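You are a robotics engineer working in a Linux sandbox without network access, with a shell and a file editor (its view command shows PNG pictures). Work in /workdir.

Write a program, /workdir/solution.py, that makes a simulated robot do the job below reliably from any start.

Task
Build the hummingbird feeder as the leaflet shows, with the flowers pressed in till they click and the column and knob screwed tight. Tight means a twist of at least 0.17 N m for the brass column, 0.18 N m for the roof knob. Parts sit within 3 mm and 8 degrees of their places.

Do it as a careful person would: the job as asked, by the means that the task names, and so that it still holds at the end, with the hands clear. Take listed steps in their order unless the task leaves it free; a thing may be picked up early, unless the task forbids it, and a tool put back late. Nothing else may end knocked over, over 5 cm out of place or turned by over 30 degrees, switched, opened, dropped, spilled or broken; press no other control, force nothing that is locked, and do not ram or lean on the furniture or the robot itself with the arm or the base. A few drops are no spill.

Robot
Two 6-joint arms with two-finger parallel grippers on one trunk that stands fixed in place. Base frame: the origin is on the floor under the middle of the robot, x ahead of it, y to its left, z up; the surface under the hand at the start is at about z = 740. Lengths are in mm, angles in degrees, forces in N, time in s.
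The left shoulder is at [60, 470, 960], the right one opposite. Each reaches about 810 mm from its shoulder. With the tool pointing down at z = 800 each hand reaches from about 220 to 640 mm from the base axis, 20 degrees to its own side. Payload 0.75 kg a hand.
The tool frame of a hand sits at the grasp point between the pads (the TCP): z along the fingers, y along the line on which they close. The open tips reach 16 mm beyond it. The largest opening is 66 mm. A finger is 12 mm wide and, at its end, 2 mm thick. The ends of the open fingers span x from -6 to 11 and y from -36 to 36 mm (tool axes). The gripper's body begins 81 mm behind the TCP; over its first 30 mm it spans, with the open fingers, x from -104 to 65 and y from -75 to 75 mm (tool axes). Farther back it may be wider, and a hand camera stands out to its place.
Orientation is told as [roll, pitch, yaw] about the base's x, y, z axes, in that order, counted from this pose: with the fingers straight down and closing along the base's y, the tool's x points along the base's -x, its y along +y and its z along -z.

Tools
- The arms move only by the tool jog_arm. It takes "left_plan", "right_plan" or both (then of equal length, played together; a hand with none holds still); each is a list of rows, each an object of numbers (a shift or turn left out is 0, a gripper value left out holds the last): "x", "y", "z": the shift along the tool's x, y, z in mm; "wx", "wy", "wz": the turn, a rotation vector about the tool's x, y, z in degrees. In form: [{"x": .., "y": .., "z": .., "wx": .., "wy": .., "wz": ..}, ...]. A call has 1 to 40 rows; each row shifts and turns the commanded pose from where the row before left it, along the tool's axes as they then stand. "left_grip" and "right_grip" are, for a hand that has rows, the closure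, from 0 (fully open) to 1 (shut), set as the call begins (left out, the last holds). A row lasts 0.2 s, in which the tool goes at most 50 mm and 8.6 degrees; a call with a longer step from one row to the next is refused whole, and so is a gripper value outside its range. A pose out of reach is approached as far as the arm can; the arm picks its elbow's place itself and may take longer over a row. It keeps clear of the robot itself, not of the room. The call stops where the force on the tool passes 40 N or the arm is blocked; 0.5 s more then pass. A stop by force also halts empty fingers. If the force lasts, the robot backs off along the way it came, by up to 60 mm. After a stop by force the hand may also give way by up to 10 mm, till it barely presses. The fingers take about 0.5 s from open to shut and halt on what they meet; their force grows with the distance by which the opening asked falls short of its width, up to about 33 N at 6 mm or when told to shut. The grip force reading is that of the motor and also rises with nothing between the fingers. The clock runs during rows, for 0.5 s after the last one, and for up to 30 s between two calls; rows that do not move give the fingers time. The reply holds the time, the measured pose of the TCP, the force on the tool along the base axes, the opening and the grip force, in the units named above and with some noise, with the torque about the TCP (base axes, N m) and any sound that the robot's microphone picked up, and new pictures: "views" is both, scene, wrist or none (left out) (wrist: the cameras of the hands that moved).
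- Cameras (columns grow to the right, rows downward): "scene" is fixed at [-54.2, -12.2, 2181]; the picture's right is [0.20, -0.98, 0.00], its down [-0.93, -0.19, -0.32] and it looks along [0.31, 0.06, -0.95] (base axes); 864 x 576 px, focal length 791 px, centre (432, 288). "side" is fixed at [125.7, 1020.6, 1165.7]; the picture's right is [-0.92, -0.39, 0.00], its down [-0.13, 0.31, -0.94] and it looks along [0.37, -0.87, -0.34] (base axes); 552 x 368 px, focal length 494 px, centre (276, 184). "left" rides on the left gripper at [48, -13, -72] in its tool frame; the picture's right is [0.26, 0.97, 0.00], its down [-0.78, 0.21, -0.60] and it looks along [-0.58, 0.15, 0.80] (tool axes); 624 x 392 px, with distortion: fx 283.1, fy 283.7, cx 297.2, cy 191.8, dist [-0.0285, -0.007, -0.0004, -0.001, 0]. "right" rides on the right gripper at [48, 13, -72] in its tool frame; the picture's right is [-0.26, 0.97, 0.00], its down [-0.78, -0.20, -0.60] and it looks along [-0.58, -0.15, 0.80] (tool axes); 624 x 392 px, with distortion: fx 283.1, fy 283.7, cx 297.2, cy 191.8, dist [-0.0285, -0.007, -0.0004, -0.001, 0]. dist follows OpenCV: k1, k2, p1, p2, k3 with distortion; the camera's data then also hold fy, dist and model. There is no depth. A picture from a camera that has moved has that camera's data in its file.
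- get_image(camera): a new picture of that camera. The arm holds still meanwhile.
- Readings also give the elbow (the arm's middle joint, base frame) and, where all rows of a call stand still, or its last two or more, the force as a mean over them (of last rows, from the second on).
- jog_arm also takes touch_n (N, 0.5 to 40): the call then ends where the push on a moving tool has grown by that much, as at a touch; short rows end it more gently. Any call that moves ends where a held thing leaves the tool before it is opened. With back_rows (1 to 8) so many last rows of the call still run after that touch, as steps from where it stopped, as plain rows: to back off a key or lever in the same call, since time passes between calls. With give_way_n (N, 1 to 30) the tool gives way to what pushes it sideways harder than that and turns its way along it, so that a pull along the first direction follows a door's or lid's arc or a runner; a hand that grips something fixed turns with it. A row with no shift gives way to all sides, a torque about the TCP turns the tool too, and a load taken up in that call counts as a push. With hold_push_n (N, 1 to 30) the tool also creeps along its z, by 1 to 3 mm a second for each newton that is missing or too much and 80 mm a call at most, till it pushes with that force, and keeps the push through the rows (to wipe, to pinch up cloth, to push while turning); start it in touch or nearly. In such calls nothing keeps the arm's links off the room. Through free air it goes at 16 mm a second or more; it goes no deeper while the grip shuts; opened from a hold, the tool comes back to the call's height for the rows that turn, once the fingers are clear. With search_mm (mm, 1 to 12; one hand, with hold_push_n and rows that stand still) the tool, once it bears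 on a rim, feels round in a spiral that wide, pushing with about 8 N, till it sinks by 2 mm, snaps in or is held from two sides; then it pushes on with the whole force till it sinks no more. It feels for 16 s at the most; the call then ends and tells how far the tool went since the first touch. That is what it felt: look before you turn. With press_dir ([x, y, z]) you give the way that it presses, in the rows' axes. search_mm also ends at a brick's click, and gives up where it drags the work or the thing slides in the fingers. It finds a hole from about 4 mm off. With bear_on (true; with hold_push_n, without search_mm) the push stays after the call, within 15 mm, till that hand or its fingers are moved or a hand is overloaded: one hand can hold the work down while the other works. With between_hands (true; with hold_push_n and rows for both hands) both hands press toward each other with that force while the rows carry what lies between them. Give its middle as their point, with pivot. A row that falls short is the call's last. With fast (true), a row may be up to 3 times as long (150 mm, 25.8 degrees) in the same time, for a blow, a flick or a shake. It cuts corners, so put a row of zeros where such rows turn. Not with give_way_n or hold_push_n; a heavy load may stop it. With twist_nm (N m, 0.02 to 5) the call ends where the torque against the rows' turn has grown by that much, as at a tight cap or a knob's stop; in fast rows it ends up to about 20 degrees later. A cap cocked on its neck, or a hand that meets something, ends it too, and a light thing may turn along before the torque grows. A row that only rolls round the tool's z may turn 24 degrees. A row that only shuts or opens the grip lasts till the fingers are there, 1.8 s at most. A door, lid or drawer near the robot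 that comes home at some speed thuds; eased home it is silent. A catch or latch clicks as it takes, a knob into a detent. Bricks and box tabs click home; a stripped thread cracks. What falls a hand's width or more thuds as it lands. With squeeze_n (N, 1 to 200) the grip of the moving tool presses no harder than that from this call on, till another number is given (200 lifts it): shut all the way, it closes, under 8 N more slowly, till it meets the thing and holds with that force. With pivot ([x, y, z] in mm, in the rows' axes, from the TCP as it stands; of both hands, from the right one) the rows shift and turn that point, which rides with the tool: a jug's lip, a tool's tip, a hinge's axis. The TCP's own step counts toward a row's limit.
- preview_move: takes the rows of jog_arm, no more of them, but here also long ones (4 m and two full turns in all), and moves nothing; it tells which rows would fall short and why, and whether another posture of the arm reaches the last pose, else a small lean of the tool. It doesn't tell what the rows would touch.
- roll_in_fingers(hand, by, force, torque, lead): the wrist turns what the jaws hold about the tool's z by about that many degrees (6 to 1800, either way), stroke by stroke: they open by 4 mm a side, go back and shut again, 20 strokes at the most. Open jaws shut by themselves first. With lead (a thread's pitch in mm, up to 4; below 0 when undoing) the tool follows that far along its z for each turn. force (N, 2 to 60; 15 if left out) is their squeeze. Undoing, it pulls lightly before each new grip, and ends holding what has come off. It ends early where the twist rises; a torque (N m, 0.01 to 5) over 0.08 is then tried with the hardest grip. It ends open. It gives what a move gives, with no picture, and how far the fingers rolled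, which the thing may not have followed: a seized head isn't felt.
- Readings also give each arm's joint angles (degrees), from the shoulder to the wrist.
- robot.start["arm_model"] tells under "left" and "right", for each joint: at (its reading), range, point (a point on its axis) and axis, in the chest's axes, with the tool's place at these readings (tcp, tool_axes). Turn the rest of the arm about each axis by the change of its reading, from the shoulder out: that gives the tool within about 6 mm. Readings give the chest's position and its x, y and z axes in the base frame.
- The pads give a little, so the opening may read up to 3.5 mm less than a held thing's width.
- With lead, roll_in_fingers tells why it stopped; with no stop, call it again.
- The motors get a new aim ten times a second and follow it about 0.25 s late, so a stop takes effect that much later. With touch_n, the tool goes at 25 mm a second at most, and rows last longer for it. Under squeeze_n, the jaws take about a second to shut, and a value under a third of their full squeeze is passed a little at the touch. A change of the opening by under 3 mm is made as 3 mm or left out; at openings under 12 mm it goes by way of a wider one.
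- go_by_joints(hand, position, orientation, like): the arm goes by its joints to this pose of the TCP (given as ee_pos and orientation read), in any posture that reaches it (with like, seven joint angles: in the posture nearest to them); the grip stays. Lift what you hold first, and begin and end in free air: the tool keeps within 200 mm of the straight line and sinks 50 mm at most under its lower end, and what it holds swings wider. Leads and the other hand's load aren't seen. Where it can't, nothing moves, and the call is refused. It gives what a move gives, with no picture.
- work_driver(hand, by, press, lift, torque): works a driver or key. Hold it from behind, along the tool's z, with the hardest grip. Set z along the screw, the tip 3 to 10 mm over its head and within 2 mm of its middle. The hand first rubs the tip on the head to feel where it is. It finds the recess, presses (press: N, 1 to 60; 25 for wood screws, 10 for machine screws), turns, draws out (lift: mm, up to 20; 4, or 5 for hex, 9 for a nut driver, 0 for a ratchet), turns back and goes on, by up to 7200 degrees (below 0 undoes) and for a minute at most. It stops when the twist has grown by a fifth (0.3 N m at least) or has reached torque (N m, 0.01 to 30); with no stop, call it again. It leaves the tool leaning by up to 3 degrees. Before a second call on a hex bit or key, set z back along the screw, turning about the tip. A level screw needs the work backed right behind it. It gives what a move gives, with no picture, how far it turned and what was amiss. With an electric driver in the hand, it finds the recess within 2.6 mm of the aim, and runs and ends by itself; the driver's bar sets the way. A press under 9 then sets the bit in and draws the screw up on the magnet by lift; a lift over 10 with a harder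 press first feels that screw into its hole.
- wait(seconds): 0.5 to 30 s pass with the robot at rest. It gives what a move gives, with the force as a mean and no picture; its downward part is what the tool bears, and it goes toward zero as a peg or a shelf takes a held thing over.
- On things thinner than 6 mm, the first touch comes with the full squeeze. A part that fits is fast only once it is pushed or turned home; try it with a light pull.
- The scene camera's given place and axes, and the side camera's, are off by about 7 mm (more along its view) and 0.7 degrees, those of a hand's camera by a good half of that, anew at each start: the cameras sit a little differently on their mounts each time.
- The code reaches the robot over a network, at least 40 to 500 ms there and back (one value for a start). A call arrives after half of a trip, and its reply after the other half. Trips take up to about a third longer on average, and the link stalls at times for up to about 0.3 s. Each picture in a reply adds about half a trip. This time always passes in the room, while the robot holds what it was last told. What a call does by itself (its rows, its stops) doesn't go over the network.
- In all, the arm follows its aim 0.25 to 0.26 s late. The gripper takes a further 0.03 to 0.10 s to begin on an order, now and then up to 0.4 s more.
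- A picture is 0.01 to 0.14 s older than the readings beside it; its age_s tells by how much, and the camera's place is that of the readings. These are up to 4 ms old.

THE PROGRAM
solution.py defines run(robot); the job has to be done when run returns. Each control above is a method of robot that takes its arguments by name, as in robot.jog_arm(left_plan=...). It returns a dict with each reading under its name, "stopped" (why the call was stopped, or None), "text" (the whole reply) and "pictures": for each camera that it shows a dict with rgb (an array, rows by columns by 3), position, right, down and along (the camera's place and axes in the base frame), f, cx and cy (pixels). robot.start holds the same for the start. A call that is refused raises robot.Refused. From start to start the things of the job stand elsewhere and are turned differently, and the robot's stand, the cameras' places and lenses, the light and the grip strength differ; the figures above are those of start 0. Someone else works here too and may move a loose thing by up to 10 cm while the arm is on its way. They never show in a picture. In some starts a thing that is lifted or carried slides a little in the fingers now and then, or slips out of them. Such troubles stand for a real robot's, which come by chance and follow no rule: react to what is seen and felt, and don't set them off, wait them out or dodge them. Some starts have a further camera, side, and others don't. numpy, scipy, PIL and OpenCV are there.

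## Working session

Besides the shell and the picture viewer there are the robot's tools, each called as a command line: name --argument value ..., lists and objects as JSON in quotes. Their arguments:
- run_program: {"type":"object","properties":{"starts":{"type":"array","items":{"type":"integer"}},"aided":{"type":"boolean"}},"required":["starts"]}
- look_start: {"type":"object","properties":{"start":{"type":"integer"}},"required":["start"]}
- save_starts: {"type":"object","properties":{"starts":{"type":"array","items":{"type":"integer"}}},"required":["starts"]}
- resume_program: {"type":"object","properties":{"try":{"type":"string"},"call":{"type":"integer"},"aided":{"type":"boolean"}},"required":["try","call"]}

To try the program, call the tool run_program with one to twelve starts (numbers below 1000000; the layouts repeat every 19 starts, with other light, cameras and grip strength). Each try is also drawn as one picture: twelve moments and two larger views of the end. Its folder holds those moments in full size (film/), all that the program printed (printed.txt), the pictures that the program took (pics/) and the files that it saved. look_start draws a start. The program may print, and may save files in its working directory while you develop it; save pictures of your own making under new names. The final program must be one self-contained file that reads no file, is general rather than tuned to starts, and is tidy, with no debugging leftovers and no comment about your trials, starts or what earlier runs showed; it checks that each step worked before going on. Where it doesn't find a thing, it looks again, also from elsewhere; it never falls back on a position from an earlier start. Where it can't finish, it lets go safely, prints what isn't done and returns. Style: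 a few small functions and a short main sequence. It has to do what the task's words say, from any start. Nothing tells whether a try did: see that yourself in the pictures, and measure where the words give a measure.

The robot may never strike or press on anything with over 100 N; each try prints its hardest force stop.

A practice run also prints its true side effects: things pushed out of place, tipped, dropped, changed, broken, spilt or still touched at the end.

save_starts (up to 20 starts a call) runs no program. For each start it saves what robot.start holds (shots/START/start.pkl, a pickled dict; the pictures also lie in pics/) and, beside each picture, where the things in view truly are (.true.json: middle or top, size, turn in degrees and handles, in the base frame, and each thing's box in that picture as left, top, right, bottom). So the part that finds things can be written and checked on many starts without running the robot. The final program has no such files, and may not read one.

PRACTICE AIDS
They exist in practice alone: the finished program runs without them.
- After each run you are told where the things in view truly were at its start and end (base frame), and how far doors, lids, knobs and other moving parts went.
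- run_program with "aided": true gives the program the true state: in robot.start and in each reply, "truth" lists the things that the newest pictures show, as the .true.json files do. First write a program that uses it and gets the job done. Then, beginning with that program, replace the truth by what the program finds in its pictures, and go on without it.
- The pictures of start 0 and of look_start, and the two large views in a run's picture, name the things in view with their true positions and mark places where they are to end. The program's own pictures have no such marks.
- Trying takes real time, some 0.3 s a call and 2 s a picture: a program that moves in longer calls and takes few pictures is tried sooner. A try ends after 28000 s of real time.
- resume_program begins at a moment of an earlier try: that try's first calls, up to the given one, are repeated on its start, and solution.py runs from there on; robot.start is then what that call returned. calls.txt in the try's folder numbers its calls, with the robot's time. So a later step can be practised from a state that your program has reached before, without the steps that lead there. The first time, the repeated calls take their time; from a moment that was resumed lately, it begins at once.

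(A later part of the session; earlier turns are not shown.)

```bash
cd /workdir; cat src/g_steps.py src/h_build.py
```

```text
from f_job import *  # BUILD


# ---------------------------------------------------------------- handling parts

def reach_for(job, arm, part, G):
    """Looks at a part from close by, and brings the open fingers round it."""
    kind, job.busy = part.kind, part
    back = next((back for back in (65, 50, 40) if arm.reach_left(part.pose @ G @ lift(-back)) > 10), 30)
    job.park(arm.other)
    job.travel(arm, part.pose @ G @ lift(-back), opening=OPEN)
    view = arm.look()
    if part in job.built:
        job.track([view])
    else:
        score, T = fit(kind.solids, part.pose, pose(part.middle()), [view], [3, 3, .7, .5, .5, 4], sigmas=(4, 3, 2, 1.5, 1, 1))
        print('  seen', twist(inv(part.pose) @ T), round(score, 2), round(colour_match(kind, T, [view]), 2))  # DEV
        if score < .38 or colour_match(kind, T, [view]) < .12:
            raise Trouble(f'the {kind.name} is not where it was')
        part.pose = T
    T = part.pose @ G
    job.failed.append(T)
    arm.move(T @ lift(-25), opening=part.width + 9)
    arm.settle(T @ lift(-25), 1.2, 4)
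    arm.move(T, step=8)
    if norm(arm.settle(T, height=1.5)) > 6:
        raise Trouble(f'something keeps the fingers from the {kind.name}')


def take_hold(job, arm, part, G):
    reach_for(job, arm, part, G)
    arm.grip(0)
    arm.clicks = 0
    print('  gripped', arm.width, arm.miss(part.pose @ G)[:3])  # DEV
    arm.load, arm.hold = part, untwist(twist(inv(arm.tool()) @ part.pose @ G) * [1, 0, 1, 0, 1, 0]) @ inv(G)
    check_width(arm)
    job.failed.pop()


def check_width(arm):
    if not -5.5 < arm.width - arm.load.width < 3.5:
        raise Trouble(f'the {arm.load.kind.name} is not in the fingers')


def check_hold(arm):
    """Looks at how the load sits in the fingers; gives that view."""
    check_width(arm)
    view, pad, before = arm.look(), arm.tool() @ PAD, inv(PAD) @ arm.hold
    slips = [np.zeros(6), *itertools.product((-5, 0, 5), (0,), (0, 5), (0,), (-24, -12, 0, 12, 24), (0,))]
    fits = [fit(arm.load.kind.solids, pad @ untwist(slip) @ before, pad, [view], [2, .3, 2, .5, 3, .5]) for slip in slips]
    score, T = max([(fits[0][0] + .06, fits[0][1])] + fits[1:], key=first)
    print('  hold', twist(inv(pad) @ T @ inv(before)), round(fits[0][0], 2), round(max(f[0] for f in fits), 2), arm.width)  # DEV
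    if score < .33:
        raise Trouble(f'the {arm.load.kind.name} has shifted in the fingers')
    arm.hold = inv(arm.tool()) @ T
    return view


def withdraw(arm):
    arm.move(arm.tool() @ lift(-min(45, arm.reach_left(arm.tool()) * 1.8)), step=15)
    arm.grip(OPEN)


def release(arm):
    """Opens the fingers a little, and draws them back."""
    arm.load.pose, arm.load = arm.tool() @ arm.hold, None
    arm.grip(arm.width + 11)
    withdraw(arm)


def peck(arm, T, depth):
    """Sets the load down lightly at T, and tells whether it sank this deep; if not, it is raised again."""
    arm.settle(lift(4) @ T, .6, tries=4)
    hover = arm.aim
    arm.move(lift(-2) @ T, step=2)
    log = [arm.miss(T)[:3].round(1)]  # DEV
    for _ in range(3):
        if arm.miss(T)[2] < -depth:
            break
        arm.press(2.5)
        log.append(arm.miss(T)[:3].round(1))  # DEV
    print('   peck', *log, arm.reply[arm.side + '_wrist_force'])  # DEV
    sunk = arm.miss(T)[2] < -depth
    if not sunk:
        arm.steer(hover + arm.yielding(4 * UP))
    return sunk


def set_down(job, arm, goal):
    """Puts the load on the table."""
    part = arm.load
    job.travel(arm, lift(35) @ goal @ inv(arm.hold))
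    check_hold(arm)
    T = goal @ inv(arm.hold)
    arm.settle(lift(8) @ T, 1.2, 3)
    for height in (2, -1, -4):
        arm.move(lift(height) @ T, step=2)
        if arm.miss(T)[2] > height + 2:
            break
    print('  set down', arm.miss(T), arm.reply[arm.side + '_wrist_force'])  # DEV
    release(arm)
    part.pose = lift(goal[2, 3] - part.pose[2, 3]) @ part.pose


def put_aside(job, arm):
    """Puts the load down on a free place, or back where it was."""
    kind, room = arm.load.kind, Room(job, arm)
    goals = [arm.load.pose] + [place @ kind.resting(tilt, yaw) @ spin('z', side) for place in free_places(job, arm.load)
                               for tilt in {0, kind.lying} for yaw in range(0, 360, 15) for side in (range(0, 360, 30) if tilt else [0])]
    set_down(job, arm, min(goals, key=lambda goal: room.hardship(goal @ inv(arm.hold), arm.width + 10, 35)))


def pick_up(job, part, goals, above):
    """Lifts a part; gives the arm, where to bring it, and whether that is one of the goals."""
    arm, G, goal, final = plan(job, part, goals, above)
    take_hold(job, arm, part, G)
    arm.move(lift(45) @ arm.tool())
    check_width(arm)
    return arm, goal, final


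def fetch(job, part, goals, above):
    """Takes a part so that it can be brought to one of the goals; gives the arm and that goal."""
    for _ in range(5):
        upturned = part.upturned
        arm, goal, final = pick_up(job, part, sum(rests(job, part, [100]), []) if upturned else goals, 35 if upturned else above)
        if final and not upturned:
            return arm, goal
        set_down(job, arm, goal)
        if upturned:
            job.find(part)
    raise Trouble(f'the {part.kind.name} does not come to hand')


def insert(job, part, base, seats, entry):
    """Brings a part over one of some seats on a part of the feeder, and gets it in where they meet, `entry` higher.

    Gives the arm and the seat.
    """
    if job.engaged(part.pose):
        arm, G, _, _ = plan(job, part, [part.pose], 10)
        take_hold(job, arm, part, G)
        return arm, min(seats, key=lambda seat: norm((base.pose @ seat - part.pose)[:3, :3]))
    arm, goal = fetch(job, part, [lift(8) @ base.pose @ seat for seat in seats], entry + 28)
    seat = inv(base.pose) @ lift(-8) @ goal
    job.slot = [inv(job.foot.pose) @ base.pose @ lift(height) @ seat for height in np.arange(0, entry - 4, 5)]
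    job.travel(arm, lift(entry + 36) @ base.pose @ seat @ inv(arm.hold))
    for _ in range(3):
        views = [check_hold(arm)] + job.watch(arm.other, (base.pose @ seat)[:3, 3] + (entry + 10) * UP)
        job.shots = views  # DEV
        job.track(views)
        T = lift(entry) @ base.pose @ seat @ inv(arm.hold)
        arm.settle(lift(24) @ T, 1.2, 4)
        arm.move(lift(6) @ T, step=4)
        if any(peck(arm, pose(.5 * k ** .5 * spin('z', 137.5 * k)[:3, 0]) @ T, 3) for k in range(10)):
            return arm, seat
        arm.move(lift(36) @ T, step=5)
    raise Trouble(f'the {part.kind.name} does not go in')


def drag(arm, goal):
    """Slides the heavy foot over the table, taking about half of its weight."""
    start = arm.tool()
    for _ in range(12):
        if arm.reply[arm.side + '_wrist_force'][2] < -8 or arm.miss(start)[2] > 2:
            break
        arm.push(4 * UP)
    for _ in range(40):
        miss = -arm.miss(goal @ inv(arm.hold))
        print('   drag', miss.round(1), arm.reply[arm.side + '_wrist_force'], arm.width)  # DEV
        if norm(miss[:2]) < 4 and abs(miss[5]) < 3:
            break
        share = min(.8, 25 / norm(miss[:2]), 12 / abs(miss[5]))
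        arm.push([*miss[:2] * share, min(0, miss[2] + 2) / 2], miss[5] * share * UP, step=4)
    arm.slack = np.zeros(6)
    arm.push(arm.tool()[:3, 3] - arm.tool(arm.aim)[:3, 3] + 5 * UP, step=5)
from g_steps import *  # BUILD


# ---------------------------------------------------------------- the steps of the leaflet

PITCH = 1.25
TIGHT = .36  # N m as read, of which the wrist's friction takes a part


def look_round(job):
    for offset in (0, 20, -15):
        views = job.survey(offset)
        if calibrate(job.arms, views) and job.take_stock(views):
            job.views = views  # DEV
            return
    raise Trouble('not all parts were found')


def place_foot(job):
    """Clears a site at which a hand can screw from straight above, and slides the foot there."""
    foot, job.site = job.foot, building_site(job)
    for part in job.loose:
        if leeway(job, part.kind, part.middle()[:2], job.site[None]) < 0:
            goals = sum(rests(job, part, [part.kind.lying * (lean(part.pose) > 25)]), [])
            set_down(job, *fetch(job, part, goals, 35))
    arm, G, goal, _ = plan(job, foot, facets(FOOT, pose([*job.site, TABLE], 45 * UP)), 10, lambda tilts: abs(tilts - 30))
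    take_hold(job, arm, foot, G)
    drag(arm, goal)
    release(arm)
    job.track([arm.look()] + job.look_at(arm.other, apply(foot.pose, 130 * UP), 120, [40]))
    if norm(foot.pose[:2, 3] - job.site) > 12:
        raise Trouble('the foot is not at its site')


def put_on(job, kind, entry, level):
    """Lowers a part with a hole over the post or a stud, from the height at which it enters to its level."""
    part = job.next_part(kind)
    arm, seat = insert(job, part, job.foot, turned(lift(level), 4 * (kind.sides == 4)), entry - level)
    T = job.foot.pose @ seat @ inv(arm.hold)
    T, height = pose([*arm.miss(T)[:2], 0]) @ T, arm.miss(T)[2]
    body = apply(inv(arm.hold), BODY)
    low = max(1, STUD + 6 - level - body[norm(body[:, :2], axis=1) < 20, 2].min(initial=999))
    for height in np.linspace(height, low, 2 + int(abs(height - low) / 25))[1:]:
        arm.move(lift(height) @ T, step=5)
    print('  lowered', round(low), arm.miss(T), arm.reply[arm.side + '_wrist_force'])  # DEV
    release(arm)
    job.add(part, level, [arm.look(), arm.other.look()])


def press_in(job, port):
    """Presses a flower into a port of the cover until it clicks."""
    part, cover = job.next_part(FLOWER), job.built[-1]
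    arm, seat = insert(job, part, cover, turned(pose([*port, -7]), 0), 12)
    resting, T = arm.aim, arm.tool()
    try:
        for _ in range(14):
            if not arm.clicks:
                arm.press(3.5)
                print('   press', arm.miss(T)[:3], arm.reply[arm.side + '_wrist_force'])  # DEV
    finally:
        if arm.clicks:
            job.loose.remove(part)
            cover.kind = cover.kind.with_flower(port)
    arm.steer(resting)
    release(arm)
    if not arm.clicks:
        raise Trouble('the flower does not click')


def wound_back(arm, part):
    """The grasp along a part's axis from which the wrist has half a turn ahead of it."""
    grasps = [inv(part.pose) @ F @ part.grasp(0) @ pose([PAD[0, 3], 0, 0]) for F in facets(part.kind, part.pose)]
    return min(grasps, key=lambda G: abs(arm.solve(part.pose @ G, USUAL)[5] + 90))


def tighten(arm):
    """Turns on in small steps with the hardest grip; tells whether it is tight. The whole feeder may turn before TIGHT is read."""
    arm.grip(0)
    twists = [0, 0, 0]
    while len(twists) < 36 and np.mean(twists[-3:]) < TIGHT:
        arm.roll(3)
        twists.append(arm.twist())
    print('   tighten', np.round(twists[3:], 2))  # DEV
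    return len(twists) < 36 or np.mean(twists[-6:]) > .75 * TIGHT


def screw_down(job, level):
    """Screws the topmost part down to its level, half a turn at a time, and tightens it."""
    part, snug = job.built[-1], False
    arm = min(job.arms, key=lambda arm: norm(part.pose[:2, 3] - arm.shoulder[:2]))
    reach_for(job, arm, part, wound_back(arm, part))
    for _ in range(24):
        start, tight = arm.q[5], snug and tighten(arm)
        if not snug:
            arm.grip(0, squeeze=12)
            arm.roll(180, twist_nm=.12)
        print('   stroke', (arm.q[5] - start).round(), (arm.tool() @ lift(8))[:3, 3] - part.pose[:3, 3], arm.width, arm.twist().round(2))  # DEV
        snug = bool(arm.reply['stopped']) or arm.twist() > .15
        part.level = max(level, part.level - PITCH * (arm.q[5] - start) / 360)
        arm.grip(part.width + 11)
        if tight:
            withdraw(arm)
            part.level = level
            return job.check_top([arm.look()] + job.look_at(arm.other, part.middle(), 120, [45, 55]))
        arm.roll(-90 - arm.q[5])
        job.track_turned([arm.look()])
        arm.settle(part.pose @ wound_back(arm, part), 1, 2, tries=4)
    raise Trouble(f'the {part.kind.name} does not get tight')


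STEPS = [('foot', place_foot), ('ant moat', put_on, MOAT, POST, 18), ('spacer', put_on, SPACER, POST, 52), ('perch ring', put_on, PERCH, POST, 86),
         ('basin', put_on, BASIN, POST, 106), ('cover', put_on, COVER, POST, 134), *[('flower', press_in, port) for port in PORTS],
         ('column', put_on, COLUMN, STUD, 160), ('screwing the column', screw_down, 154), ('roof', put_on, ROOF, 221, 192),
         ('knob', put_on, KNOB, 238, 233), ('screwing the knob', screw_down, 226)]


# ---------------------------------------------------------------- the main sequence

def back_off(job):
    """Takes both hands out of the way, and puts down what they hold."""
    for arm in job.arms:
        if arm.load and (arm.load in job.built or arm.width < arm.load.width - 6 or job.engaged(arm.tool() @ arm.hold)):
            arm.load = None
        if not arm.load:
            arm.grip(min(OPEN, arm.width + 10))
        arm.move(lift(np.clip(TABLE + 290 - arm.tool()[2, 3], 0, 60)) @ arm.tool(), step=10)
        if not arm.load:
            arm.grip(OPEN)
    for arm in job.arms:
        if arm.load:
            job.park(arm.other)
            put_aside(job, arm)


def attempt(job, step, *details):
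    """Does a step; after trouble, looks where things are now and tries again."""
    job.slot, loose = [], len(job.loose)
    for tries in range(6):
        try:
            if tries:
                back_off(job)
                job.find_feeder()
                if job.busy in job.loose:
                    job.find(job.busy)
            return step(job, *details)
        except Trouble as trouble:
            print('Trouble:', trouble)
            print('TROUBLE at call', job.robot.n)  # DEV
            if len(job.loose) < loose:
                return attempt(job, back_off)
    raise Trouble('this step keeps going wrong')


def clear_hands(job):
    for arm in job.arms:
        try:
            if arm.load:
                put_aside(job, arm)
            job.park(arm)
        except Trouble as trouble:
            print('Trouble:', trouble)


def run(robot):
    job, steps = Job(robot), list(STEPS)
    try:
        look_round(job)
        save(job, 'survey')  # DEV
        while steps:
            attempt(job, *steps[0][1:])
            steps.pop(0)
            save(job, len(STEPS) - len(steps))  # DEV
        print('The feeder is built.')
    except Trouble as trouble:
        print(f'Giving up, as {trouble}. Not done:', ', '.join(step[0] for step in steps))
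    clear_hands(job)
```

```bash
cd /workdir; cat src/b_vision.py src/d_parts.py
```

```text
from a_geometry import *  # BUILD


# ---------------------------------------------------------------- pictures

def camera_pose(picture):
    axes = np.array([picture['right'], picture['down'], picture['along']]).T
    return pose(picture['position'], Rotation.from_matrix(axes).as_matrix())


class View:
    """A picture of a hand's camera, freed of distortion, with the joint readings that go with it."""

    def __init__(self, arm, picture):
        self.focal, self.middle = np.array([picture['f'], picture['fy']]), np.array([picture['cx'], picture['cy']])
        self.size = np.array(picture['rgb'].shape[1::-1])
        self.lens = K = np.r_[np.c_[np.diag(self.focal), self.middle], [UP]]
        maps = cv2.initUndistortRectifyMap(K, np.array(picture['dist'], float), None, K, self.size.tolist(), cv2.CV_32F)
        self.rgb = cv2.remap(picture['rgb'], *maps, cv2.INTER_CUBIC, borderMode=cv2.BORDER_REPLICATE)
        self.tone = cv2.GaussianBlur(np.sqrt(self.rgb.astype(np.float32) * 255), (0, 0), .6)
        self.arm, self.q = arm, backward(arm.shoulder, camera_pose(picture) @ inv(arm.stated_mount), arm.q)
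        self.fingers = [Lump(c) for piece in FINGER for c in both_fingers(piece, arm.width)]
        self.others = []
        self.locate()

    def locate(self):
        self.tool = self.arm.tool(self.q)
        self.camera = self.tool @ self.arm.mount()
        self.eye = self.camera[:3, 3]

    def project(self, points):
        p = (points - self.eye) @ self.camera[:3, :3]
        return p[..., :2] / np.maximum(p[..., 2:], 1) * self.focal + self.middle

    def rays(self, pixels):
        """Directions in the camera's own axes."""
        return unit(np.c_[(pixels - self.middle) / self.focal, np.ones(len(pixels))])

    def sees(self, points, blockers=()):
        pixels = self.project(points)
        free = ((pixels > 4) & (pixels < self.size - 5)).all(1)
        for solids, T in [(self.fingers, self.tool), *self.others, *blockers]:
            free[free] = ~hidden(solids, apply(inv(T), points[free]), apply(inv(T), self.eye), grow=1.)
        return free

    def clear(self):
        """1 for the pixels that the hands don't cover, else 0."""
        pixels = np.stack(np.meshgrid(*(np.arange(2., n, 4) for n in self.size)), -1)
        free = self.sees(apply(self.camera, 300 * self.rays(pixels.reshape(-1, 2)))).reshape(pixels.shape[:2])
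        return cv2.erode(cv2.resize(np.float32(free), self.size.tolist(), interpolation=cv2.INTER_NEAREST), np.ones((9, 9)))

    def outline(self, solids, T, blockers=()):
        """The visible edge points of a shape at a pose, with their pixels and their normals in the picture."""
        eye = apply(inv(T), self.eye)
        edges = np.concatenate([solid.edges(eye) for solid in solids])
        edges = edges[~hidden(solids, edges[:, :3], eye)]
        edges = edges[self.sees(apply(T, edges[:, :3]), blockers)]
        pixels, normals = self.normals(edges, T)
        apart = np.unique(pixels // 4 @ [1, 1000], return_index=True)[1]
        return edges[apart, :3], pixels[apart], normals[apart]

    def normals(self, edges, T):
        pixels = self.project(apply(T, edges[:, :3]))
        along = unit(self.project(apply(T, edges[:, :3] + .1 * edges[:, 3:])) - pixels)
        return pixels, np.c_[-along[:, 1], along[:, 0]]

    def slopes(self, pixels, normals, reach):
        """Steps along each normal, and how fast the picture changes at each of them."""
        steps = np.arange(-np.ceil(reach) - 1, np.ceil(reach) + 1.01, .5)
        grid = pixels[:, None] + steps[:, None] * normals[:, None]
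        profile = sum(sample(self.tone, grid + k * normals[:, None, ::-1] * [1, -1]) for k in (-1, 0, 1)) / 3
        return steps[1:-1], norm(profile[:, 2:] - profile[:, :-2], axis=2)

    def nearest_edges(self, pixels, normals, sigma):
        """How far along each normal the likeliest edge of the picture lies, and a weight from 0 to 1."""
        steps, slope = self.slopes(pixels, normals, 2.5 * sigma)
        a, b, c = slope[:, :-2], slope[:, 1:-1], slope[:, 2:]
        peak = (b >= a) & (b > c)
        offset = steps[1:-1] + .25 * (a - c) / np.minimum(a - 2 * b + c, -1e-6) * peak
        weight = peak * b ** 2 / (b ** 2 + 36) * np.exp(-.5 * (offset / sigma) ** 2)
        best = np.arange(len(pixels)), weight.argmax(1)
        return offset[best], weight[best]

    def rates(self, points, pixels, normals, nudged):
        """How far each edge point moves along its normal when the shape takes these poses, each nudged by .01."""
        return np.array([((self.project(apply(T, points)) - pixels) * normals).sum(1) / .01 for T in nudged])


def sample(image, pixels):
    return cv2.remap(image, pixels.astype(np.float32), None, cv2.INTER_LINEAR, borderMode=cv2.BORDER_REPLICATE)


def slide(solids, T, views, reach, blockers=()):
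    """Tries every level shift of a shape within reach; gives the score and the shift that meets the most edges."""
    shifts = np.array(list(itertools.product(np.linspace(-reach, reach, 21), repeat=2)))
    score, count = np.zeros(len(shifts)), 5
    for view in views:
        points, pixels, normals = view.outline(solids, T, blockers)
        if len(points):
            moves = (shifts @ view.rates(points, pixels, normals, [pose(.01 * e) @ T for e in np.eye(3)[:2]])).T
            steps, slope = view.slopes(pixels, normals, min(60, np.abs(moves).max()))
            index = np.clip(np.rint(2 * (moves - steps[0])).astype(int), 0, len(steps) - 1)
            score += np.take_along_axis(slope / (slope + 10), index, 1).sum(0)
            count += len(points)
    return score.max() / count, pose([*shifts[score.argmax()], 0])


def adjust(shapes, views, place, spread, sigmas=(3, 2, 1.5, 1, 1)):
    """Finds the numbers x that lay the shapes' edges on those of the pictures; also gives each shape's share of edges that match.

    place(x)[i][k] is the pose of shape k in view i. `spread` tells how far from zero each number may be.
    """
    x, spread = np.zeros(len(spread)), np.array(spread, float)
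    for sigma in sigmas:
        poses, nudged = place(x), [place(x + .01 * e) for e in np.eye(len(x))]
        stiffness, pull, matched = np.diag(spread ** -2), -x / spread ** 2, np.zeros((len(shapes), 2))
        for (i, view), (k, solids) in itertools.product(enumerate(views), enumerate(shapes)):
            points, pixels, normals = view.outline(solids, poses[i][k], [other for n, other in enumerate(zip(shapes, poses[i])) if n != k])
            if len(points):
                offset, weight = view.nearest_edges(pixels, normals, sigma)
                rates = view.rates(points, pixels, normals, [other[i][k] for other in nudged]) / sigma
                stiffness, pull = stiffness + rates * weight @ rates.T, pull + rates * weight @ offset / sigma
                matched[k] += weight.sum(), len(weight)
        x = x + np.linalg.solve(stiffness, pull)
    return x, matched[:, 0] / (matched[:, 1] + 5)


def fit(solids, guess, pivot, views, spread, **options):
    """Fits one shape to the views; gives its score and its pose. The spread is told in the axes of the pivot."""
    offset = inv(pivot) @ guess
    x, scores = adjust([solids], views, lambda x: [[pivot @ untwist(x) @ offset]] * len(views), spread, **options)
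    return scores[0], pivot @ untwist(x) @ offset


# ---------------------------------------------------------------- calibration

ERROR_SPREAD = np.array([1.2, .4, .4, 3.5, 2, 3] + [4, 4, 4, .35, .35, .35] + [3, 3, 3])


def features(view):
    """Directions and descriptors of a picture's distinct spots."""
    keys, marks = cv2.SIFT_create(contrastThreshold=.02).detectAndCompute(cv2.cvtColor(view.rgb, cv2.COLOR_RGB2GRAY), None)
    rays, mount = view.rays(np.array([key.pt for key in keys]) - .25), view.arm.mount()
    free = ~hidden(view.fingers, apply(mount, 300 * rays), mount[:3, 3], grow=4)
    return rays[free], np.sqrt(marks / marks.sum(1, keepdims=True))[free]


def matches(a, b):
    likeness = a @ b.T
    best, (second, first) = likeness.argmax(1), np.partition(likeness, -2, axis=1)[:, -2:].T
    good = np.flatnonzero((likeness.argmax(0)[best] == np.arange(len(a))) & (1 - first < .6 * (1 - second)))
    return np.c_[good, best[good]]


def descend(residuals, x, spread, scales):
    """Robust least squares, with x drawn toward zero as its spread tells."""
    for scale in scales:
        r = residuals(x)
        rates = np.array([residuals(x + .01 * e) - r for e in np.eye(len(x))]) / .01
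        weighted = rates / (scale ** 2 + r ** 2)
        x = x - np.linalg.solve(weighted @ rates.T + np.diag(spread ** -2), weighted @ r + x / spread ** 2)
    return x


def find_fingers(arm, views):
    """Sets a camera's mount by the open fingers, which all its views share; gives their misfit as a function of its errors."""
    still = copy.copy(views[0])
    still.tone = np.median([view.tone for view in views], 0)
    edges = np.concatenate([line(*ends, n) for a, b, n in FINGER_EDGES for ends in both_fingers([a, b], 66)])

    def seen(errors):
        still.camera = arm.stated_mount @ untwist(errors)
        still.eye = still.camera[:3, 3]
        return still.normals(edges, HERE)

    normals = seen(np.zeros(6))[1]
    shifts = np.array(list(itertools.product(np.arange(-17, 17.1, .8), np.arange(-17, 17.1, .8), np.arange(-15, 16, 3))))
    pixels = still.project(edges[:, :3] - (shifts @ arm.stated_mount[:3, :3].T)[:, None])
    contrast = norm(sample(still.tone, pixels + 3 * normals) - sample(still.tone, pixels - 3 * normals), axis=2)
    errors = np.r_[shifts[np.minimum(contrast, 120).sum(1).argmax()], 0, 0, 0]
    for sigma in (3, 2, 1.5, 1, 1, 1):
        pixels, normals = seen(errors)
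        offset, weight = still.nearest_edges(pixels, normals, sigma)
        misfit = lambda e: (((seen(e)[0] - pixels) * normals).sum(1) - offset) * np.sqrt(weight)
        errors = descend(misfit, errors, ERROR_SPREAD[6:12], [sigma])
    arm.errors[6:12] = errors
    return misfit


def calibrate(arms, views):
    """Finds the errors of the joint readings, camera mounts and shoulders from spots that several pictures share."""
    misfits = [find_fingers(arm, [view for view in views if view.arm is arm]) for arm in arms]
    rays, marks = zip(*map(features, views))
    begins = np.cumsum([0] + [len(r) for r in rays])
    rays, owner = np.concatenate(rays), np.repeat(np.arange(len(views)), np.diff(begins))
    pairs = (matches(marks[i], marks[j]) + begins[[i, j]] for i, j in itertools.combinations(range(len(views)), 2))
    pairs = np.concatenate([p for p in pairs if len(p) >= 15])

    def sight(x):
        for arm, errors in zip(arms, x.reshape(2, -1)):
            arm.errors = errors
        cameras = np.array([view.arm.tool(view.q) @ view.arm.mount() for view in views])[owner]
        return cameras[:, :3, 3], np.einsum('nij,nj->ni', cameras[:, :3, :3], rays)

    def pair_gaps(x):
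        eyes, lines = sight(x)
        a, b = (np.cross(eyes[pairs[:, 1]] - eyes[pairs[:, 0]], lines[k]) for k in pairs.T)
        return views[0].focal[0] * (a * lines[pairs[:, 1]]).sum(1) / np.sqrt((a * a + b * b).sum(1))

    def track_gaps(x):
        eyes, lines = (a[used] for a in sight(x))
        across = np.eye(3) - lines[:, :, None] * lines[:, None]
        spots = np.linalg.solve((gather @ across.reshape(-1, 9)).reshape(-1, 3, 3) + 1e-9 * np.eye(3),
                                (gather @ np.einsum('nij,nj->ni', across, eyes))[..., None])[..., 0]
        return views[0].focal[0] * np.cross(unit(spots[track] - eyes), lines).ravel()

    def with_fingers(gaps):
        return lambda x: np.concatenate([gaps(x)] + [misfit(e[6:12]) for misfit, e in zip(misfits, x.reshape(2, -1))])

    spread = np.tile(ERROR_SPREAD, 2)
    x = descend(with_fingers(pair_gaps), np.concatenate([arm.errors for arm in arms]), spread, np.repeat([30, 20, 12, 8, 5, 3, 2, 1], 2))
    good = pairs[np.abs(pair_gaps(x)) < 1]
    label = connected_components(coo_matrix((np.ones(len(good)), good.T), (len(rays),) * 2), directed=False)[1]
    used = np.flatnonzero(np.bincount(label)[label] >= 3)
    track = np.unique(label[used], return_inverse=True)[1]
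    gather = coo_matrix((np.ones(len(used)), (track, np.arange(len(used))))).tocsr()
    gaps = track_gaps(descend(with_fingers(track_gaps), x, spread, [.5] * 5))
    for view in views:
        view.locate()
    print('calibration', len(pairs), len(good), len(used), np.median(np.abs(gaps)).round(3))  # DEV
    return len(good) > .25 * len(pairs) and np.median(np.abs(gaps)) < .3


# ---------------------------------------------------------------- the arms' geometry

ELBOW, FOREARM, HAND = np.array([59.55, 0, 300]), 300.0, 199.8
STRETCH = norm(ELBOW) + FOREARM
LOWEST, HIGHEST = np.array([-170, -100, 5, -170, -100, -170]), np.array([170, 67, 173, 170, 121, 170])


def forward(shoulder, q):
    elbow = pose(shoulder, HERE[:3, :3]) @ spin('z', q[0]) @ spin('y', q[1]) @ pose(ELBOW, HERE[:3, :3])
    T = elbow @ spin('y', q[2])
    T[:3, 3] += FOREARM * T[:3, 2]
    T = T @ spin('z', q[3]) @ spin('y', q[4]) @ spin('z', q[5])
    T[:3, 3] += HAND * T[:3, 2]
    return T


def backward(shoulder, T, near):
    """The joint angles for a pose of the tool, with the wrist turned the way that is nearest to `near`."""
    wrist = T[:3, 3] - HAND * T[:3, 2] - shoulder
    far, upper, rake = norm(wrist), norm(ELBOW), np.arctan2(ELBOW[0], ELBOW[2])
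    raised = np.arccos(min(1, (upper ** 2 + far ** 2 - FOREARM ** 2) / (2 * upper * far)))
    bent = np.arccos(min(1, (far ** 2 - upper ** 2 - FOREARM ** 2) / (2 * upper * FOREARM)))
    q = np.r_[bearing(wrist), np.degrees([np.arccos(wrist[2] / far) - raised - rake, bent + rake])]
    M = (spin('z', q[0]) @ spin('y', q[1] + q[2])).T @ T
    q = np.r_[q, bearing(M[:, 2]), lean(M), bearing(M[2, :2] * [-1, 1])]
    flipped = wrap(q * [1, 1, 1, 1, -1, 1] + [0, 0, 0, 180, 0, 180])
    return min(q, flipped, key=lambda option: np.abs(option - near)[3:5].sum())
from c_arm import *  # BUILD


# ---------------------------------------------------------------- the parts

class Kind:
    """A sort of part: its shape (origin in the middle of the underside), symmetry, colour, the height and width at
    which it is gripped, and the tilts at which it can lie."""

    def __init__(self, name, solids, sides, colour, grip, width, tilts=(0,)):
        self.name, self.solids, self.sides, self.colour = name, solids, sides, np.array(colour, float)
        self.grip, self.width, self.tilts = grip, width, tilts
        self.lying = next((tilt for tilt in tilts if tilt), 0)
        self.skin, self.core = np.concatenate([solid.skin for solid in solids]), np.concatenate([solid.core for solid in solids])
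        self.height, self.radius = self.skin[:, 2].max(), norm(self.skin[:, :2], axis=1).max()

    def with_flower(self, port):
        solids = [Solid(7.6, 5, 7.6, 15, '', at=port), Solid(14, 15, 14, 19, '', at=port)]
        return Kind(self.name, self.solids + solids, self.sides, self.colour, self.grip, self.width)

    def resting(self, tilt, yaw):
        """A pose on the table, with the middle of the part over the origin."""
        T = spin('z', yaw) @ spin('y', tilt) @ lift(-self.height / 2)
        return lift(TABLE - apply(T, self.skin)[:, 2].min()) @ T


def hub(bottom, top):
    return Solid(13, bottom, 13, top, 'tw', 4, hole=Solid(6.5, -1, 6.5, top, 't', 4))


def cup(radius, height):
    return Solid(radius, 0, radius, height, 'bt', hole=Solid(radius - 3.5, 4, radius - 3.5, height, 't'))


PORTS = [(43, 0), (0, 43), (-43, 0), (0, -43)]
SPOKES = [Placed(Solid(2.5, 13, 2.5, 72, 'w'), lift(2.5) @ spin('z', angle) @ spin('y', 90)) for angle in (0, 90, 180, 270)]
POST, STUD = 152, 169.5
FOOT = Kind('foot', [Solid(59.6, 0, 59.6, 11.5, 'bt'), Solid(6, 11.5, 6, POST, 'tw', 4), Solid(3.6, POST, 3.6, STUD, 'tw')], 4, (58, 82, 29), 135, 12)
MOAT = Kind('ant moat', [cup(40, 20), hub(4, 34)], 4, (14, 45, 58), 28, 26)
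SPACER = Kind('spacer', [Solid(15, 0, 15, 34, hole=Solid(8.8, -1, 8.8, 34, 't'))], 0, (150, 110, 40), 26, 30, (0, 90))
PERCH = Kind('perch ring', [Solid(78, 2.5, 78, 3, 't', hole=Solid(72, -1, 72, 3, 't')), hub(0, 20), *SPOKES], 4, (40, 32, 14), 16, 26)
BASIN = Kind('basin', [cup(61, 28), hub(4, 28)], 4, (152, 127, 80), 22, 26)
COVER = Kind('cover', [Solid(63, 0, 63, 5, 'bt'), hub(5, 20)] + [Solid(4.5, 2, 4.5, 5, 't', at=at) for at in PORTS], 4, (186, 44, 10), 16, 26)
ROOF = Kind('roof', [Solid(67.7, 0, 67.7, 3, 'bt'), Solid(67.7, 3, 13, 21, ''), Solid(13, 21, 13, 34, hole=Solid(4.5, 0, 4.5, 34, 't'))], 0, (48, 132, 63), 31, 26)
FLOWER = Kind('flower', [Solid(3.5, 0, 3.5, 12, 'bw'), Solid(7.6, 12, 7.6, 22, 'bw')]
              + [Solid(5.2, 22.4, 5.2, 24.6, 'bt', at=at) for at in ring(8.7, 0, 6)[:, :2]], 6, (225, 168, 42), 24, 28, (0, 65, 180))
COLUMN = Kind('column', [Solid(11, 0, 11, 55, sides=6), Solid(4, 0, 4, 9, 'b'), Solid(3.5, 55, 3.3, 83.5, 'tw')], 6, (180, 120, 8), 27, 23, (90, 0))
KNOB = Kind('knob', [Solid(8.8, 0, 8.8, 6, 'bw'), Solid(13.2, 6, 13.2, 17, sides=8), Solid(13.2, 17, 1.9, 30, 't', 8)], 8, (200, 46, 20), 14, 27, (0, 90, 139))
KINDS = [FOOT, MOAT, PERCH, BASIN, COVER, ROOF, SPACER, COLUMN, KNOB] + 4 * [FLOWER]


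class Part:
    def __init__(self, kind, T):
        self.kind, self.pose = kind, T
        self.level = 0  # its height in the feeder

    @property
    def upturned(self):
        return self.kind is FLOWER and lean(self.pose) > 160

    @property
    def width(self):
        return 15 if self.upturned else self.kind.width

    def grasp(self, tilt):
        """A pose of the tool in the part's frame, with the fingers closing along y."""
        return lift(11 if self.upturned else self.kind.grip) @ spin('y', -tilt) @ DOWN @ inv(PAD)

    def points(self):
        return apply(self.pose, self.kind.skin)

    def middle(self):
        return apply(self.pose, UP * self.kind.height / 2)
```

```bash
cd /workdir; cat src/d_search.py; cat dev.py exp.py devkit.py lg.sh fn.sh
```

```text
from d_parts import *  # BUILD


# ---------------------------------------------------------------- finding things

CELL, STEP = 2.0, 3.0
XS, YS = np.arange(170, 720, CELL), np.arange(-700, 660, CELL)
RIM = 42  # cells that are left out at the grid's border


def likeness(rgb, colour):
    """How well colours agree with one, from 0 to 1, whatever the light."""
    rgb, colour = rgb + 8., colour + 8.
    total = rgb.sum(-1)
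    off = ((rgb / total[..., None] - colour / colour.sum()) ** 2).sum(-1) / .06 ** 2 + (np.log(total / colour.sum()) / .5) ** 2
    return 1 / (1 + off / 2)


def layer(views, height):
    """Lays the views on a level plane: gives their mean colour, the edges that they agree on, and their number.

    An edge is a complex number with twice the angle of its normal.
    """
    count = colour = slope = np.float32(0)
    for view in views:
        H = view.lens @ inv(view.camera)[:3] @ [[0, CELL, XS[0]], [CELL, 0, YS[0]], [0, 0, TABLE + height], [0, 0, 1]]
        tone, seen = (cv2.warpPerspective(image, H, (len(YS), len(XS)), flags=cv2.INTER_LINEAR | cv2.WARP_INVERSE_MAP)
                      for image in (view.tone, view.clear))
        seen[np.hypot(XS[:, None] - view.eye[0], YS - view.eye[1]) > 1.6 * (view.eye[2] - TABLE - height)] = 0
        change = cv2.merge([cv2.Sobel(tone, -1, 0, 1), cv2.Sobel(tone, -1, 1, 0)])
        strength = np.sqrt(cv2.blur(np.einsum('ijk,ijk->ij', change, change), (3, 3)) + 600)
        count, colour, slope = count + seen, colour + tone * seen[..., None], slope + change * (seen / strength)[..., None]
    share = 1 / np.maximum(count, 1).astype(np.float32)[..., None]
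    return (colour * share) ** 2 / 255, (((slope[..., :3] + 1j * slope[..., 3:]) * share) ** 2).sum(2), count


def gather(stack, points, weights):
    """The weighted mean of a stack of layers at some points, for every place of these points' origin on the grid."""
    total = 0
    for (x, y, z), weight in zip(points, weights):
        i, j, k = RIM + round(x / CELL), RIM + round(y / CELL), int(np.clip(round((z - TABLE) / STEP), 0, len(stack) - 1))
        total = total + weight * stack[k][i:i + len(XS) - 2 * RIM, j:j + len(YS) - 2 * RIM]
    return total.real / len(points)


def fitness(kind, T, edges, colours):
    """How well a part's outline from above and its colour fit the layers, with the part at every cell of the grid."""
    eye = apply(inv(T), 1e5 * UP)
    lines = np.concatenate([solid.edges(eye) for solid in kind.solids])
    level = (np.abs(lines[:, 3:] @ T[2, :3]) < .7) & (apply(T, lines[:, :3])[:, 2] < TABLE + 45)
    lines = lines[level & ~hidden(kind.solids, lines[:, :3], eye)]
    lines, core = lines[::1 + len(lines) // 70], kind.core[kind.core[:, 2] < 80][::1 + len(kind.core) // 20]
    along = (lines[:, 3:] @ T[:2, :3].T @ [1, -1j]).astype(np.complex64)
    around = ring(min(80, max(kind.radius, kind.height / 3) + 9), TABLE + 8, 12)
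    return (gather(edges, apply(T, lines[:, :3]), -along ** 2)
            + gather(colours, apply(T, core), [1.2] * len(core)) - gather(colours, around, [1] * 12))


def guesses(kind, layers, count, taken):
    """Likely places of a part that aren't taken, some for each way it can lie; for each place, the poses to try there."""
    edges, colours = [edges for colour, edges, n in layers], [likeness(colour, kind.colour).astype(np.float32) for colour, edges, n in layers]
    groups = [[lift(rise) @ kind.resting(tilt, yaw) for rise in ((0, 8) if kind.radius < 20 else (0,))
               for yaw in np.arange(0, 360 if tilt % 180 else 360 / (kind.sides or 360), 15)] for tilt in kind.tilts]
    scores = [np.array([fitness(kind, T, edges, colours) for T in poses]) for poses in groups]
    cells = np.stack(np.meshgrid(XS[RIM:-RIM], YS[RIM:-RIM], 0, indexing='ij'), -1)[:, :, 0]

    def tries(near):
        return [pose(cells[near][score[k][near].argmax()]) @ poses[k] for poses, score in zip(groups, scores)
                for k in np.argsort(-score[:, near].max(1))[:6]]

    def places(best):
        for _ in range(60):
            distance = norm(cells - cells.reshape(-1, 3)[best.argmax()], axis=2)
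            best[distance < kind.radius + 6] = -1
            yield tries(distance < 13)

    for score in scores:
        yield from itertools.islice((poses for poses in places(score.max(0)) if not clash(Part(kind, poses[0]), taken())), count)


def colour_match(kind, T, views):
    core = apply(T, kind.core)
    found = [likeness(sample(view.rgb, view.project(core)[None])[0], kind.colour)[view.sees(core)] for view in views]
    return np.concatenate(found + [[0]]).mean()


def confirm(kind, T, views):
    """Fits a part to the views that show it; gives how well its edges and its colour agree, and its pose."""
    middle = apply(T, UP * kind.height / 2)
    views = [view for view in views if view.sees(apply(T, kind.core)).any() and norm(view.eye - middle) < 480]
    rock = .5 if kind.radius > 20 else 3
    score, T = fit(kind.solids, slide(kind.solids, T, views, 8)[1] @ T, pose(middle), views, [3, 3, 2, rock, rock, 7])
    return score * min(1, colour_match(kind, T, views) / .45) ** .5, T


def clash(part, others):
    """Whether a part would lie in the same place as one of the others."""
    inner = [apply(thing.pose, np.r_[thing.kind.core, np.outer(np.linspace(.1, .9, 7), UP * thing.kind.height)]) for thing in (part, *others)]
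    return any(cKDTree(points).query(inner[0])[0].min() < 8 or norm(part.middle() - other.middle()) < other.kind.radius
               for other, points in zip(others, inner[1:]))


def identify(kind, poses, views):
    """The best fit from any of these poses, with its score."""
    score, T = 0, poses[0]
    for k, guess in enumerate(poses):
        if k < 6 or score < .62:
            score, T = max((score, T), confirm(kind, guess, views), key=first)
    middle = pose(apply(T, UP * kind.height / 2))
    fits = [(score, T)] + [confirm(kind, middle @ spin('z', yaw) @ inv(middle) @ T, views) for yaw in (165, 195) if lean(T) > 25]
    fits += [confirm(kind, T @ spin('z', side * 120 / kind.sides), views) for score, T in fits for side in (-1, 1) if kind.sides]
    return max(fits, key=first)


def search(kinds, views, known=()):
    """Finds parts of these kinds in the views, away from the known parts."""
    layers, found = [layer(views, height) for height in np.arange(0, 46, STEP)], list(known)
    search.options = []  # DEV
    for kind in dict.fromkeys(kinds):
        options, wanted = [], kinds.count(kind)
        for poses in guesses(kind, layers, 2 + wanted, lambda: found + [Part(kind, T) for score, T in options]):
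            options.append(identify(kind, poses, views))
            if sum(score > .58 for score, T in options) >= wanted:
                break
        search.options += [(score, Part(kind, T)) for score, T in options]  # DEV
        for score, T in sorted(options, key=first, reverse=True):
            if wanted and score > .45 and not clash(Part(kind, T), found):
                found.append(Part(kind, T))
                found[-1].score = score  # DEV
                wanted -= 1
    return found[len(known):]


def without(view, parts):
    """The view with these parts covered up."""
    clear = view.clear.copy()
    for part, solid in ((part, solid) for part in parts for solid in part.kind.solids):
        pixels = view.project(apply(part.pose, solid.skin))
        if np.abs(pixels).max() < 2000:
            cv2.fillConvexPoly(clear, cv2.convexHull(pixels.astype(np.int32)), 0)
    view = copy.copy(view)
    view.clear = cv2.erode(clear, np.ones((7, 7)))
    return view


def clutter(views, parts):
    """Points on whatever else stands on the table: edges that the views agree on, and patches of strong colour."""
    views, heights = [without(view, parts) for view in views], np.arange(-9, 100, STEP)
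    strength = np.array([np.abs(cv2.blur(edges.real, (3, 3)) + 1j * cv2.blur(edges.imag, (3, 3))) * (count > 2.5) - 1 / np.maximum(count, 1)
                         for colour, edges, count in (layer(views, height) for height in heights)], np.float32)
    colour, edges, count = layer(views, 8)
    vivid = np.ptp(colour, axis=2) * (count > 1.5)
    vivid = cv2.morphologyEx(np.uint8(vivid > 42 + np.percentile(vivid[count > 3.5], 35)), cv2.MORPH_OPEN, np.ones((4, 4)))
    k, i, j = np.nonzero((strength > .25) & (strength >= maximum_filter(strength, (9, 1, 1))))
    points, strength, votes = np.c_[XS[i], YS[j], TABLE + heights[k]], strength[k, i, j], 0
    kept = (heights[k] > 12) & (cv2.distanceTransform(1 - vivid, cv2.DIST_L2, 3)[i, j] * CELL < heights[k] - 12)
    for view in views:
        u, v = np.clip(view.project(points), 0, view.size - 1).astype(int).T
        best = np.zeros_like(view.clear)
        np.maximum.at(best, (v, u), strength)
        votes = votes + view.clear[v, u] * np.where(strength > .85 * cv2.dilate(best, np.ones((3, 3)))[v, u], 1, -1.5)
    points, (i, j) = points[kept & (votes >= 3)], np.nonzero(vivid[::2, ::2])
    return np.r_[points[cKDTree(points).query_ball_point(points, 7, return_length=True) >= 7], np.c_[XS[2 * i], YS[2 * j], 0 * i + TABLE + 7]]
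import sys
sys.path.insert(0,'/workdir')
from exp import *
def run(robot):
    quiet(lambda: h_build.run(Logged(robot)))
from devkit import *
from h_build import *
import h_build,contextlib,traceback
h_build.save=save
def tr(R,name): return [(t['centre'],t['yaw'],t['tilt']) for t in R.truth if name in t['name']]
def quiet(f):
    with open('log.txt','w',buffering=1) as o, contextlib.redirect_stdout(o):
        try: f()
        except Exception: traceback.print_exc(file=o)
    L=open('log.txt').read().split('\n')
    print(*[l[:110] for l in L if l.startswith(('Trouble','Giving','The feeder')) or 'Error' in l][-8:],sep='\n')
def go_on(robot,path,n=None):
    R=Logged(robot);job=load(R,path)
    for a in job.arms: a.read(robot.start)
    k=path.split('_')[-1][:-4];k=0 if k=='survey' else int(k)
    for i,step in list(enumerate(STEPS))[k:n]:
        attempt(job,*step[1:]);save(job,i+1)
    clear_hands(job)
"""dev harness: logging robot wrapper, checkpoints, overlays"""
import sys,pickle,os,time,glob
sys.path.insert(0,'/workdir/src')
import numpy as np,cv2
np.set_printoptions(precision=2,suppress=True,linewidth=220)
class Logged:
    def __init__(s,robot,n0=0):
        s._r=robot;s.start=robot.start;s.Refused=robot.Refused;s.n=n0;s.f=open('calls.log','w');s.truth=robot.start.get('truth');s.clock=robot.start['clock']
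    def note(s,arm,rep):
        if arm.side+'_moment' in rep:
            with open('trace.txt','a') as f: print(s.n,int(arm.side=='left'),*arm.q,*arm.aim,*rep[arm.side+'_wrist_force'],*rep[arm.side+'_moment'],file=f)
    def remarks(s,rep):
        return ' / '.join(l for l in rep['text'].split('\n') if not l.startswith(('left_','right_','clock','chest','left joints','right joints','truth','stops so far')))
    def __getattr__(s,name):
        if name.startswith('_'): raise AttributeError(name)
        def f(**kw):
            s.n+=1;rep=getattr(s._r,name)(**kw);s.clock=rep.get('clock',s.clock)
            if rep.get('truth'): s.truth=rep['truth']
            h=kw.get('hand') or kw.get('camera') or ('left' if 'left_plan' in kw else 'right')
            k={a:(len(b) if a.endswith('_plan') else b) for a,b in kw.items()}
            print(s.n,round(s.clock,1),name,k,'|',*[rep.get(h+x) for x in('_ee_pos','_orientation','_wrist_force','_moment','_width','_finger_force')],'|',rep.get('stopped'),s.remarks(rep),file=s.f,flush=True)
            return rep
        return f
def save(job,name):
    r=job.robot
    import d_parts as D
    class P(pickle.Pickler):
        def persistent_id(s,o): return 'robot' if o is r else o.name if type(o).__name__=='Kind' and o in D.KINDS else None
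    for a in job.arms: a.reply={k:v for k,v in a.reply.items() if k!='pictures'}
    if name!='survey': job.views=None
    P(open(f'state_{name}.pkl','wb')).dump((r.n,job));print('== checkpoint',name,'call',r.n,'t',round(r.clock))
def load(robot,path):
    import d_parts as D
    KN={k.name:k for k in vars(D).values() if isinstance(k,D.Kind)}
    class U(pickle.Unpickler):
        def persistent_load(s,k): return robot if k=='robot' else KN[k]
    n,job=U(open(path,'rb')).load()
    if robot is not None: robot.n=n
    return job
def overlay(view,items,name=None,scale=2):
    from a_geometry import apply
    im=cv2.resize(view.rgb,None,fx=scale,fy=scale,interpolation=cv2.INTER_CUBIC)
    for S,T in items:
        X,U,N=view.outline(S,T,[o for o in items if o[0] is not S])
        for u in U: cv2.circle(im,tuple((((u+.5)*scale-.5)*16).astype(int)),12,(0,255,255),-1,cv2.LINE_AA,4)
    if name: cv2.imwrite(name,im[...,::-1])
    return im
TN={'feeder foot':'FOOT','ant moat':'MOAT','bamboo spacer':'SPACER','perch ring':'PERCH','nectar basin':'BASIN','feeder cover':'COVER','feeder roof':'ROOF','feeder flower':'FLOWER','brass column':'COLUMN','roof knob':'KNOB'}
def truth_parts(things):
    import d_parts as D
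    out=[]
    for t in things:
        if t['name'] in TN:
            k=getattr(D,TN[t['name']]);out.append(D.Part(k,D.pose(t['centre'])@D.spin('z',t['yaw'])@D.spin('y',t['tilt'])@D.lift(-t['size'][2]/2)))
    return out
def layout(n):
    import json
    th={}
    for f in sorted(glob.glob(f'/workdir/shots/{n%19}/pics/*.true.json')):
        for t in json.load(open(f))['things']: th[(t['name'],tuple(t['centre']))]=t
    return list(th.values())
#!/bin/bash
# lg.sh run [before] : trouble context
grep -v -E "^   (press|stroke|drag)|^  track" runs/$1/log.txt | grep -B${2:-3} -E "^TROUBLE" | cut -c1-${3:-190} | head -${4:-40}
c () 
{ 
    awk -v a=$2 -v b=$3 '$1>=a&&$1<=b' runs/$1/calls.log | sed 's/jog_arm//; s/right_//g; s/left_//g; s/| None//; s/None //g; s/, .squeeze_n.: 200//' | cut -c1-${4:-200}
}
q () 
{ 
    awk -v a=$2 -v b=$3 '$1>=a&&$1<=b{printf "%s %s q:",$1,$2; for(i=3;i<=8;i++) printf " %.0f",$i; printf "  aim:"; for(i=9;i<=14;i++) printf " %.0f",$i; print ""}' runs/$1/trace.txt
}
```

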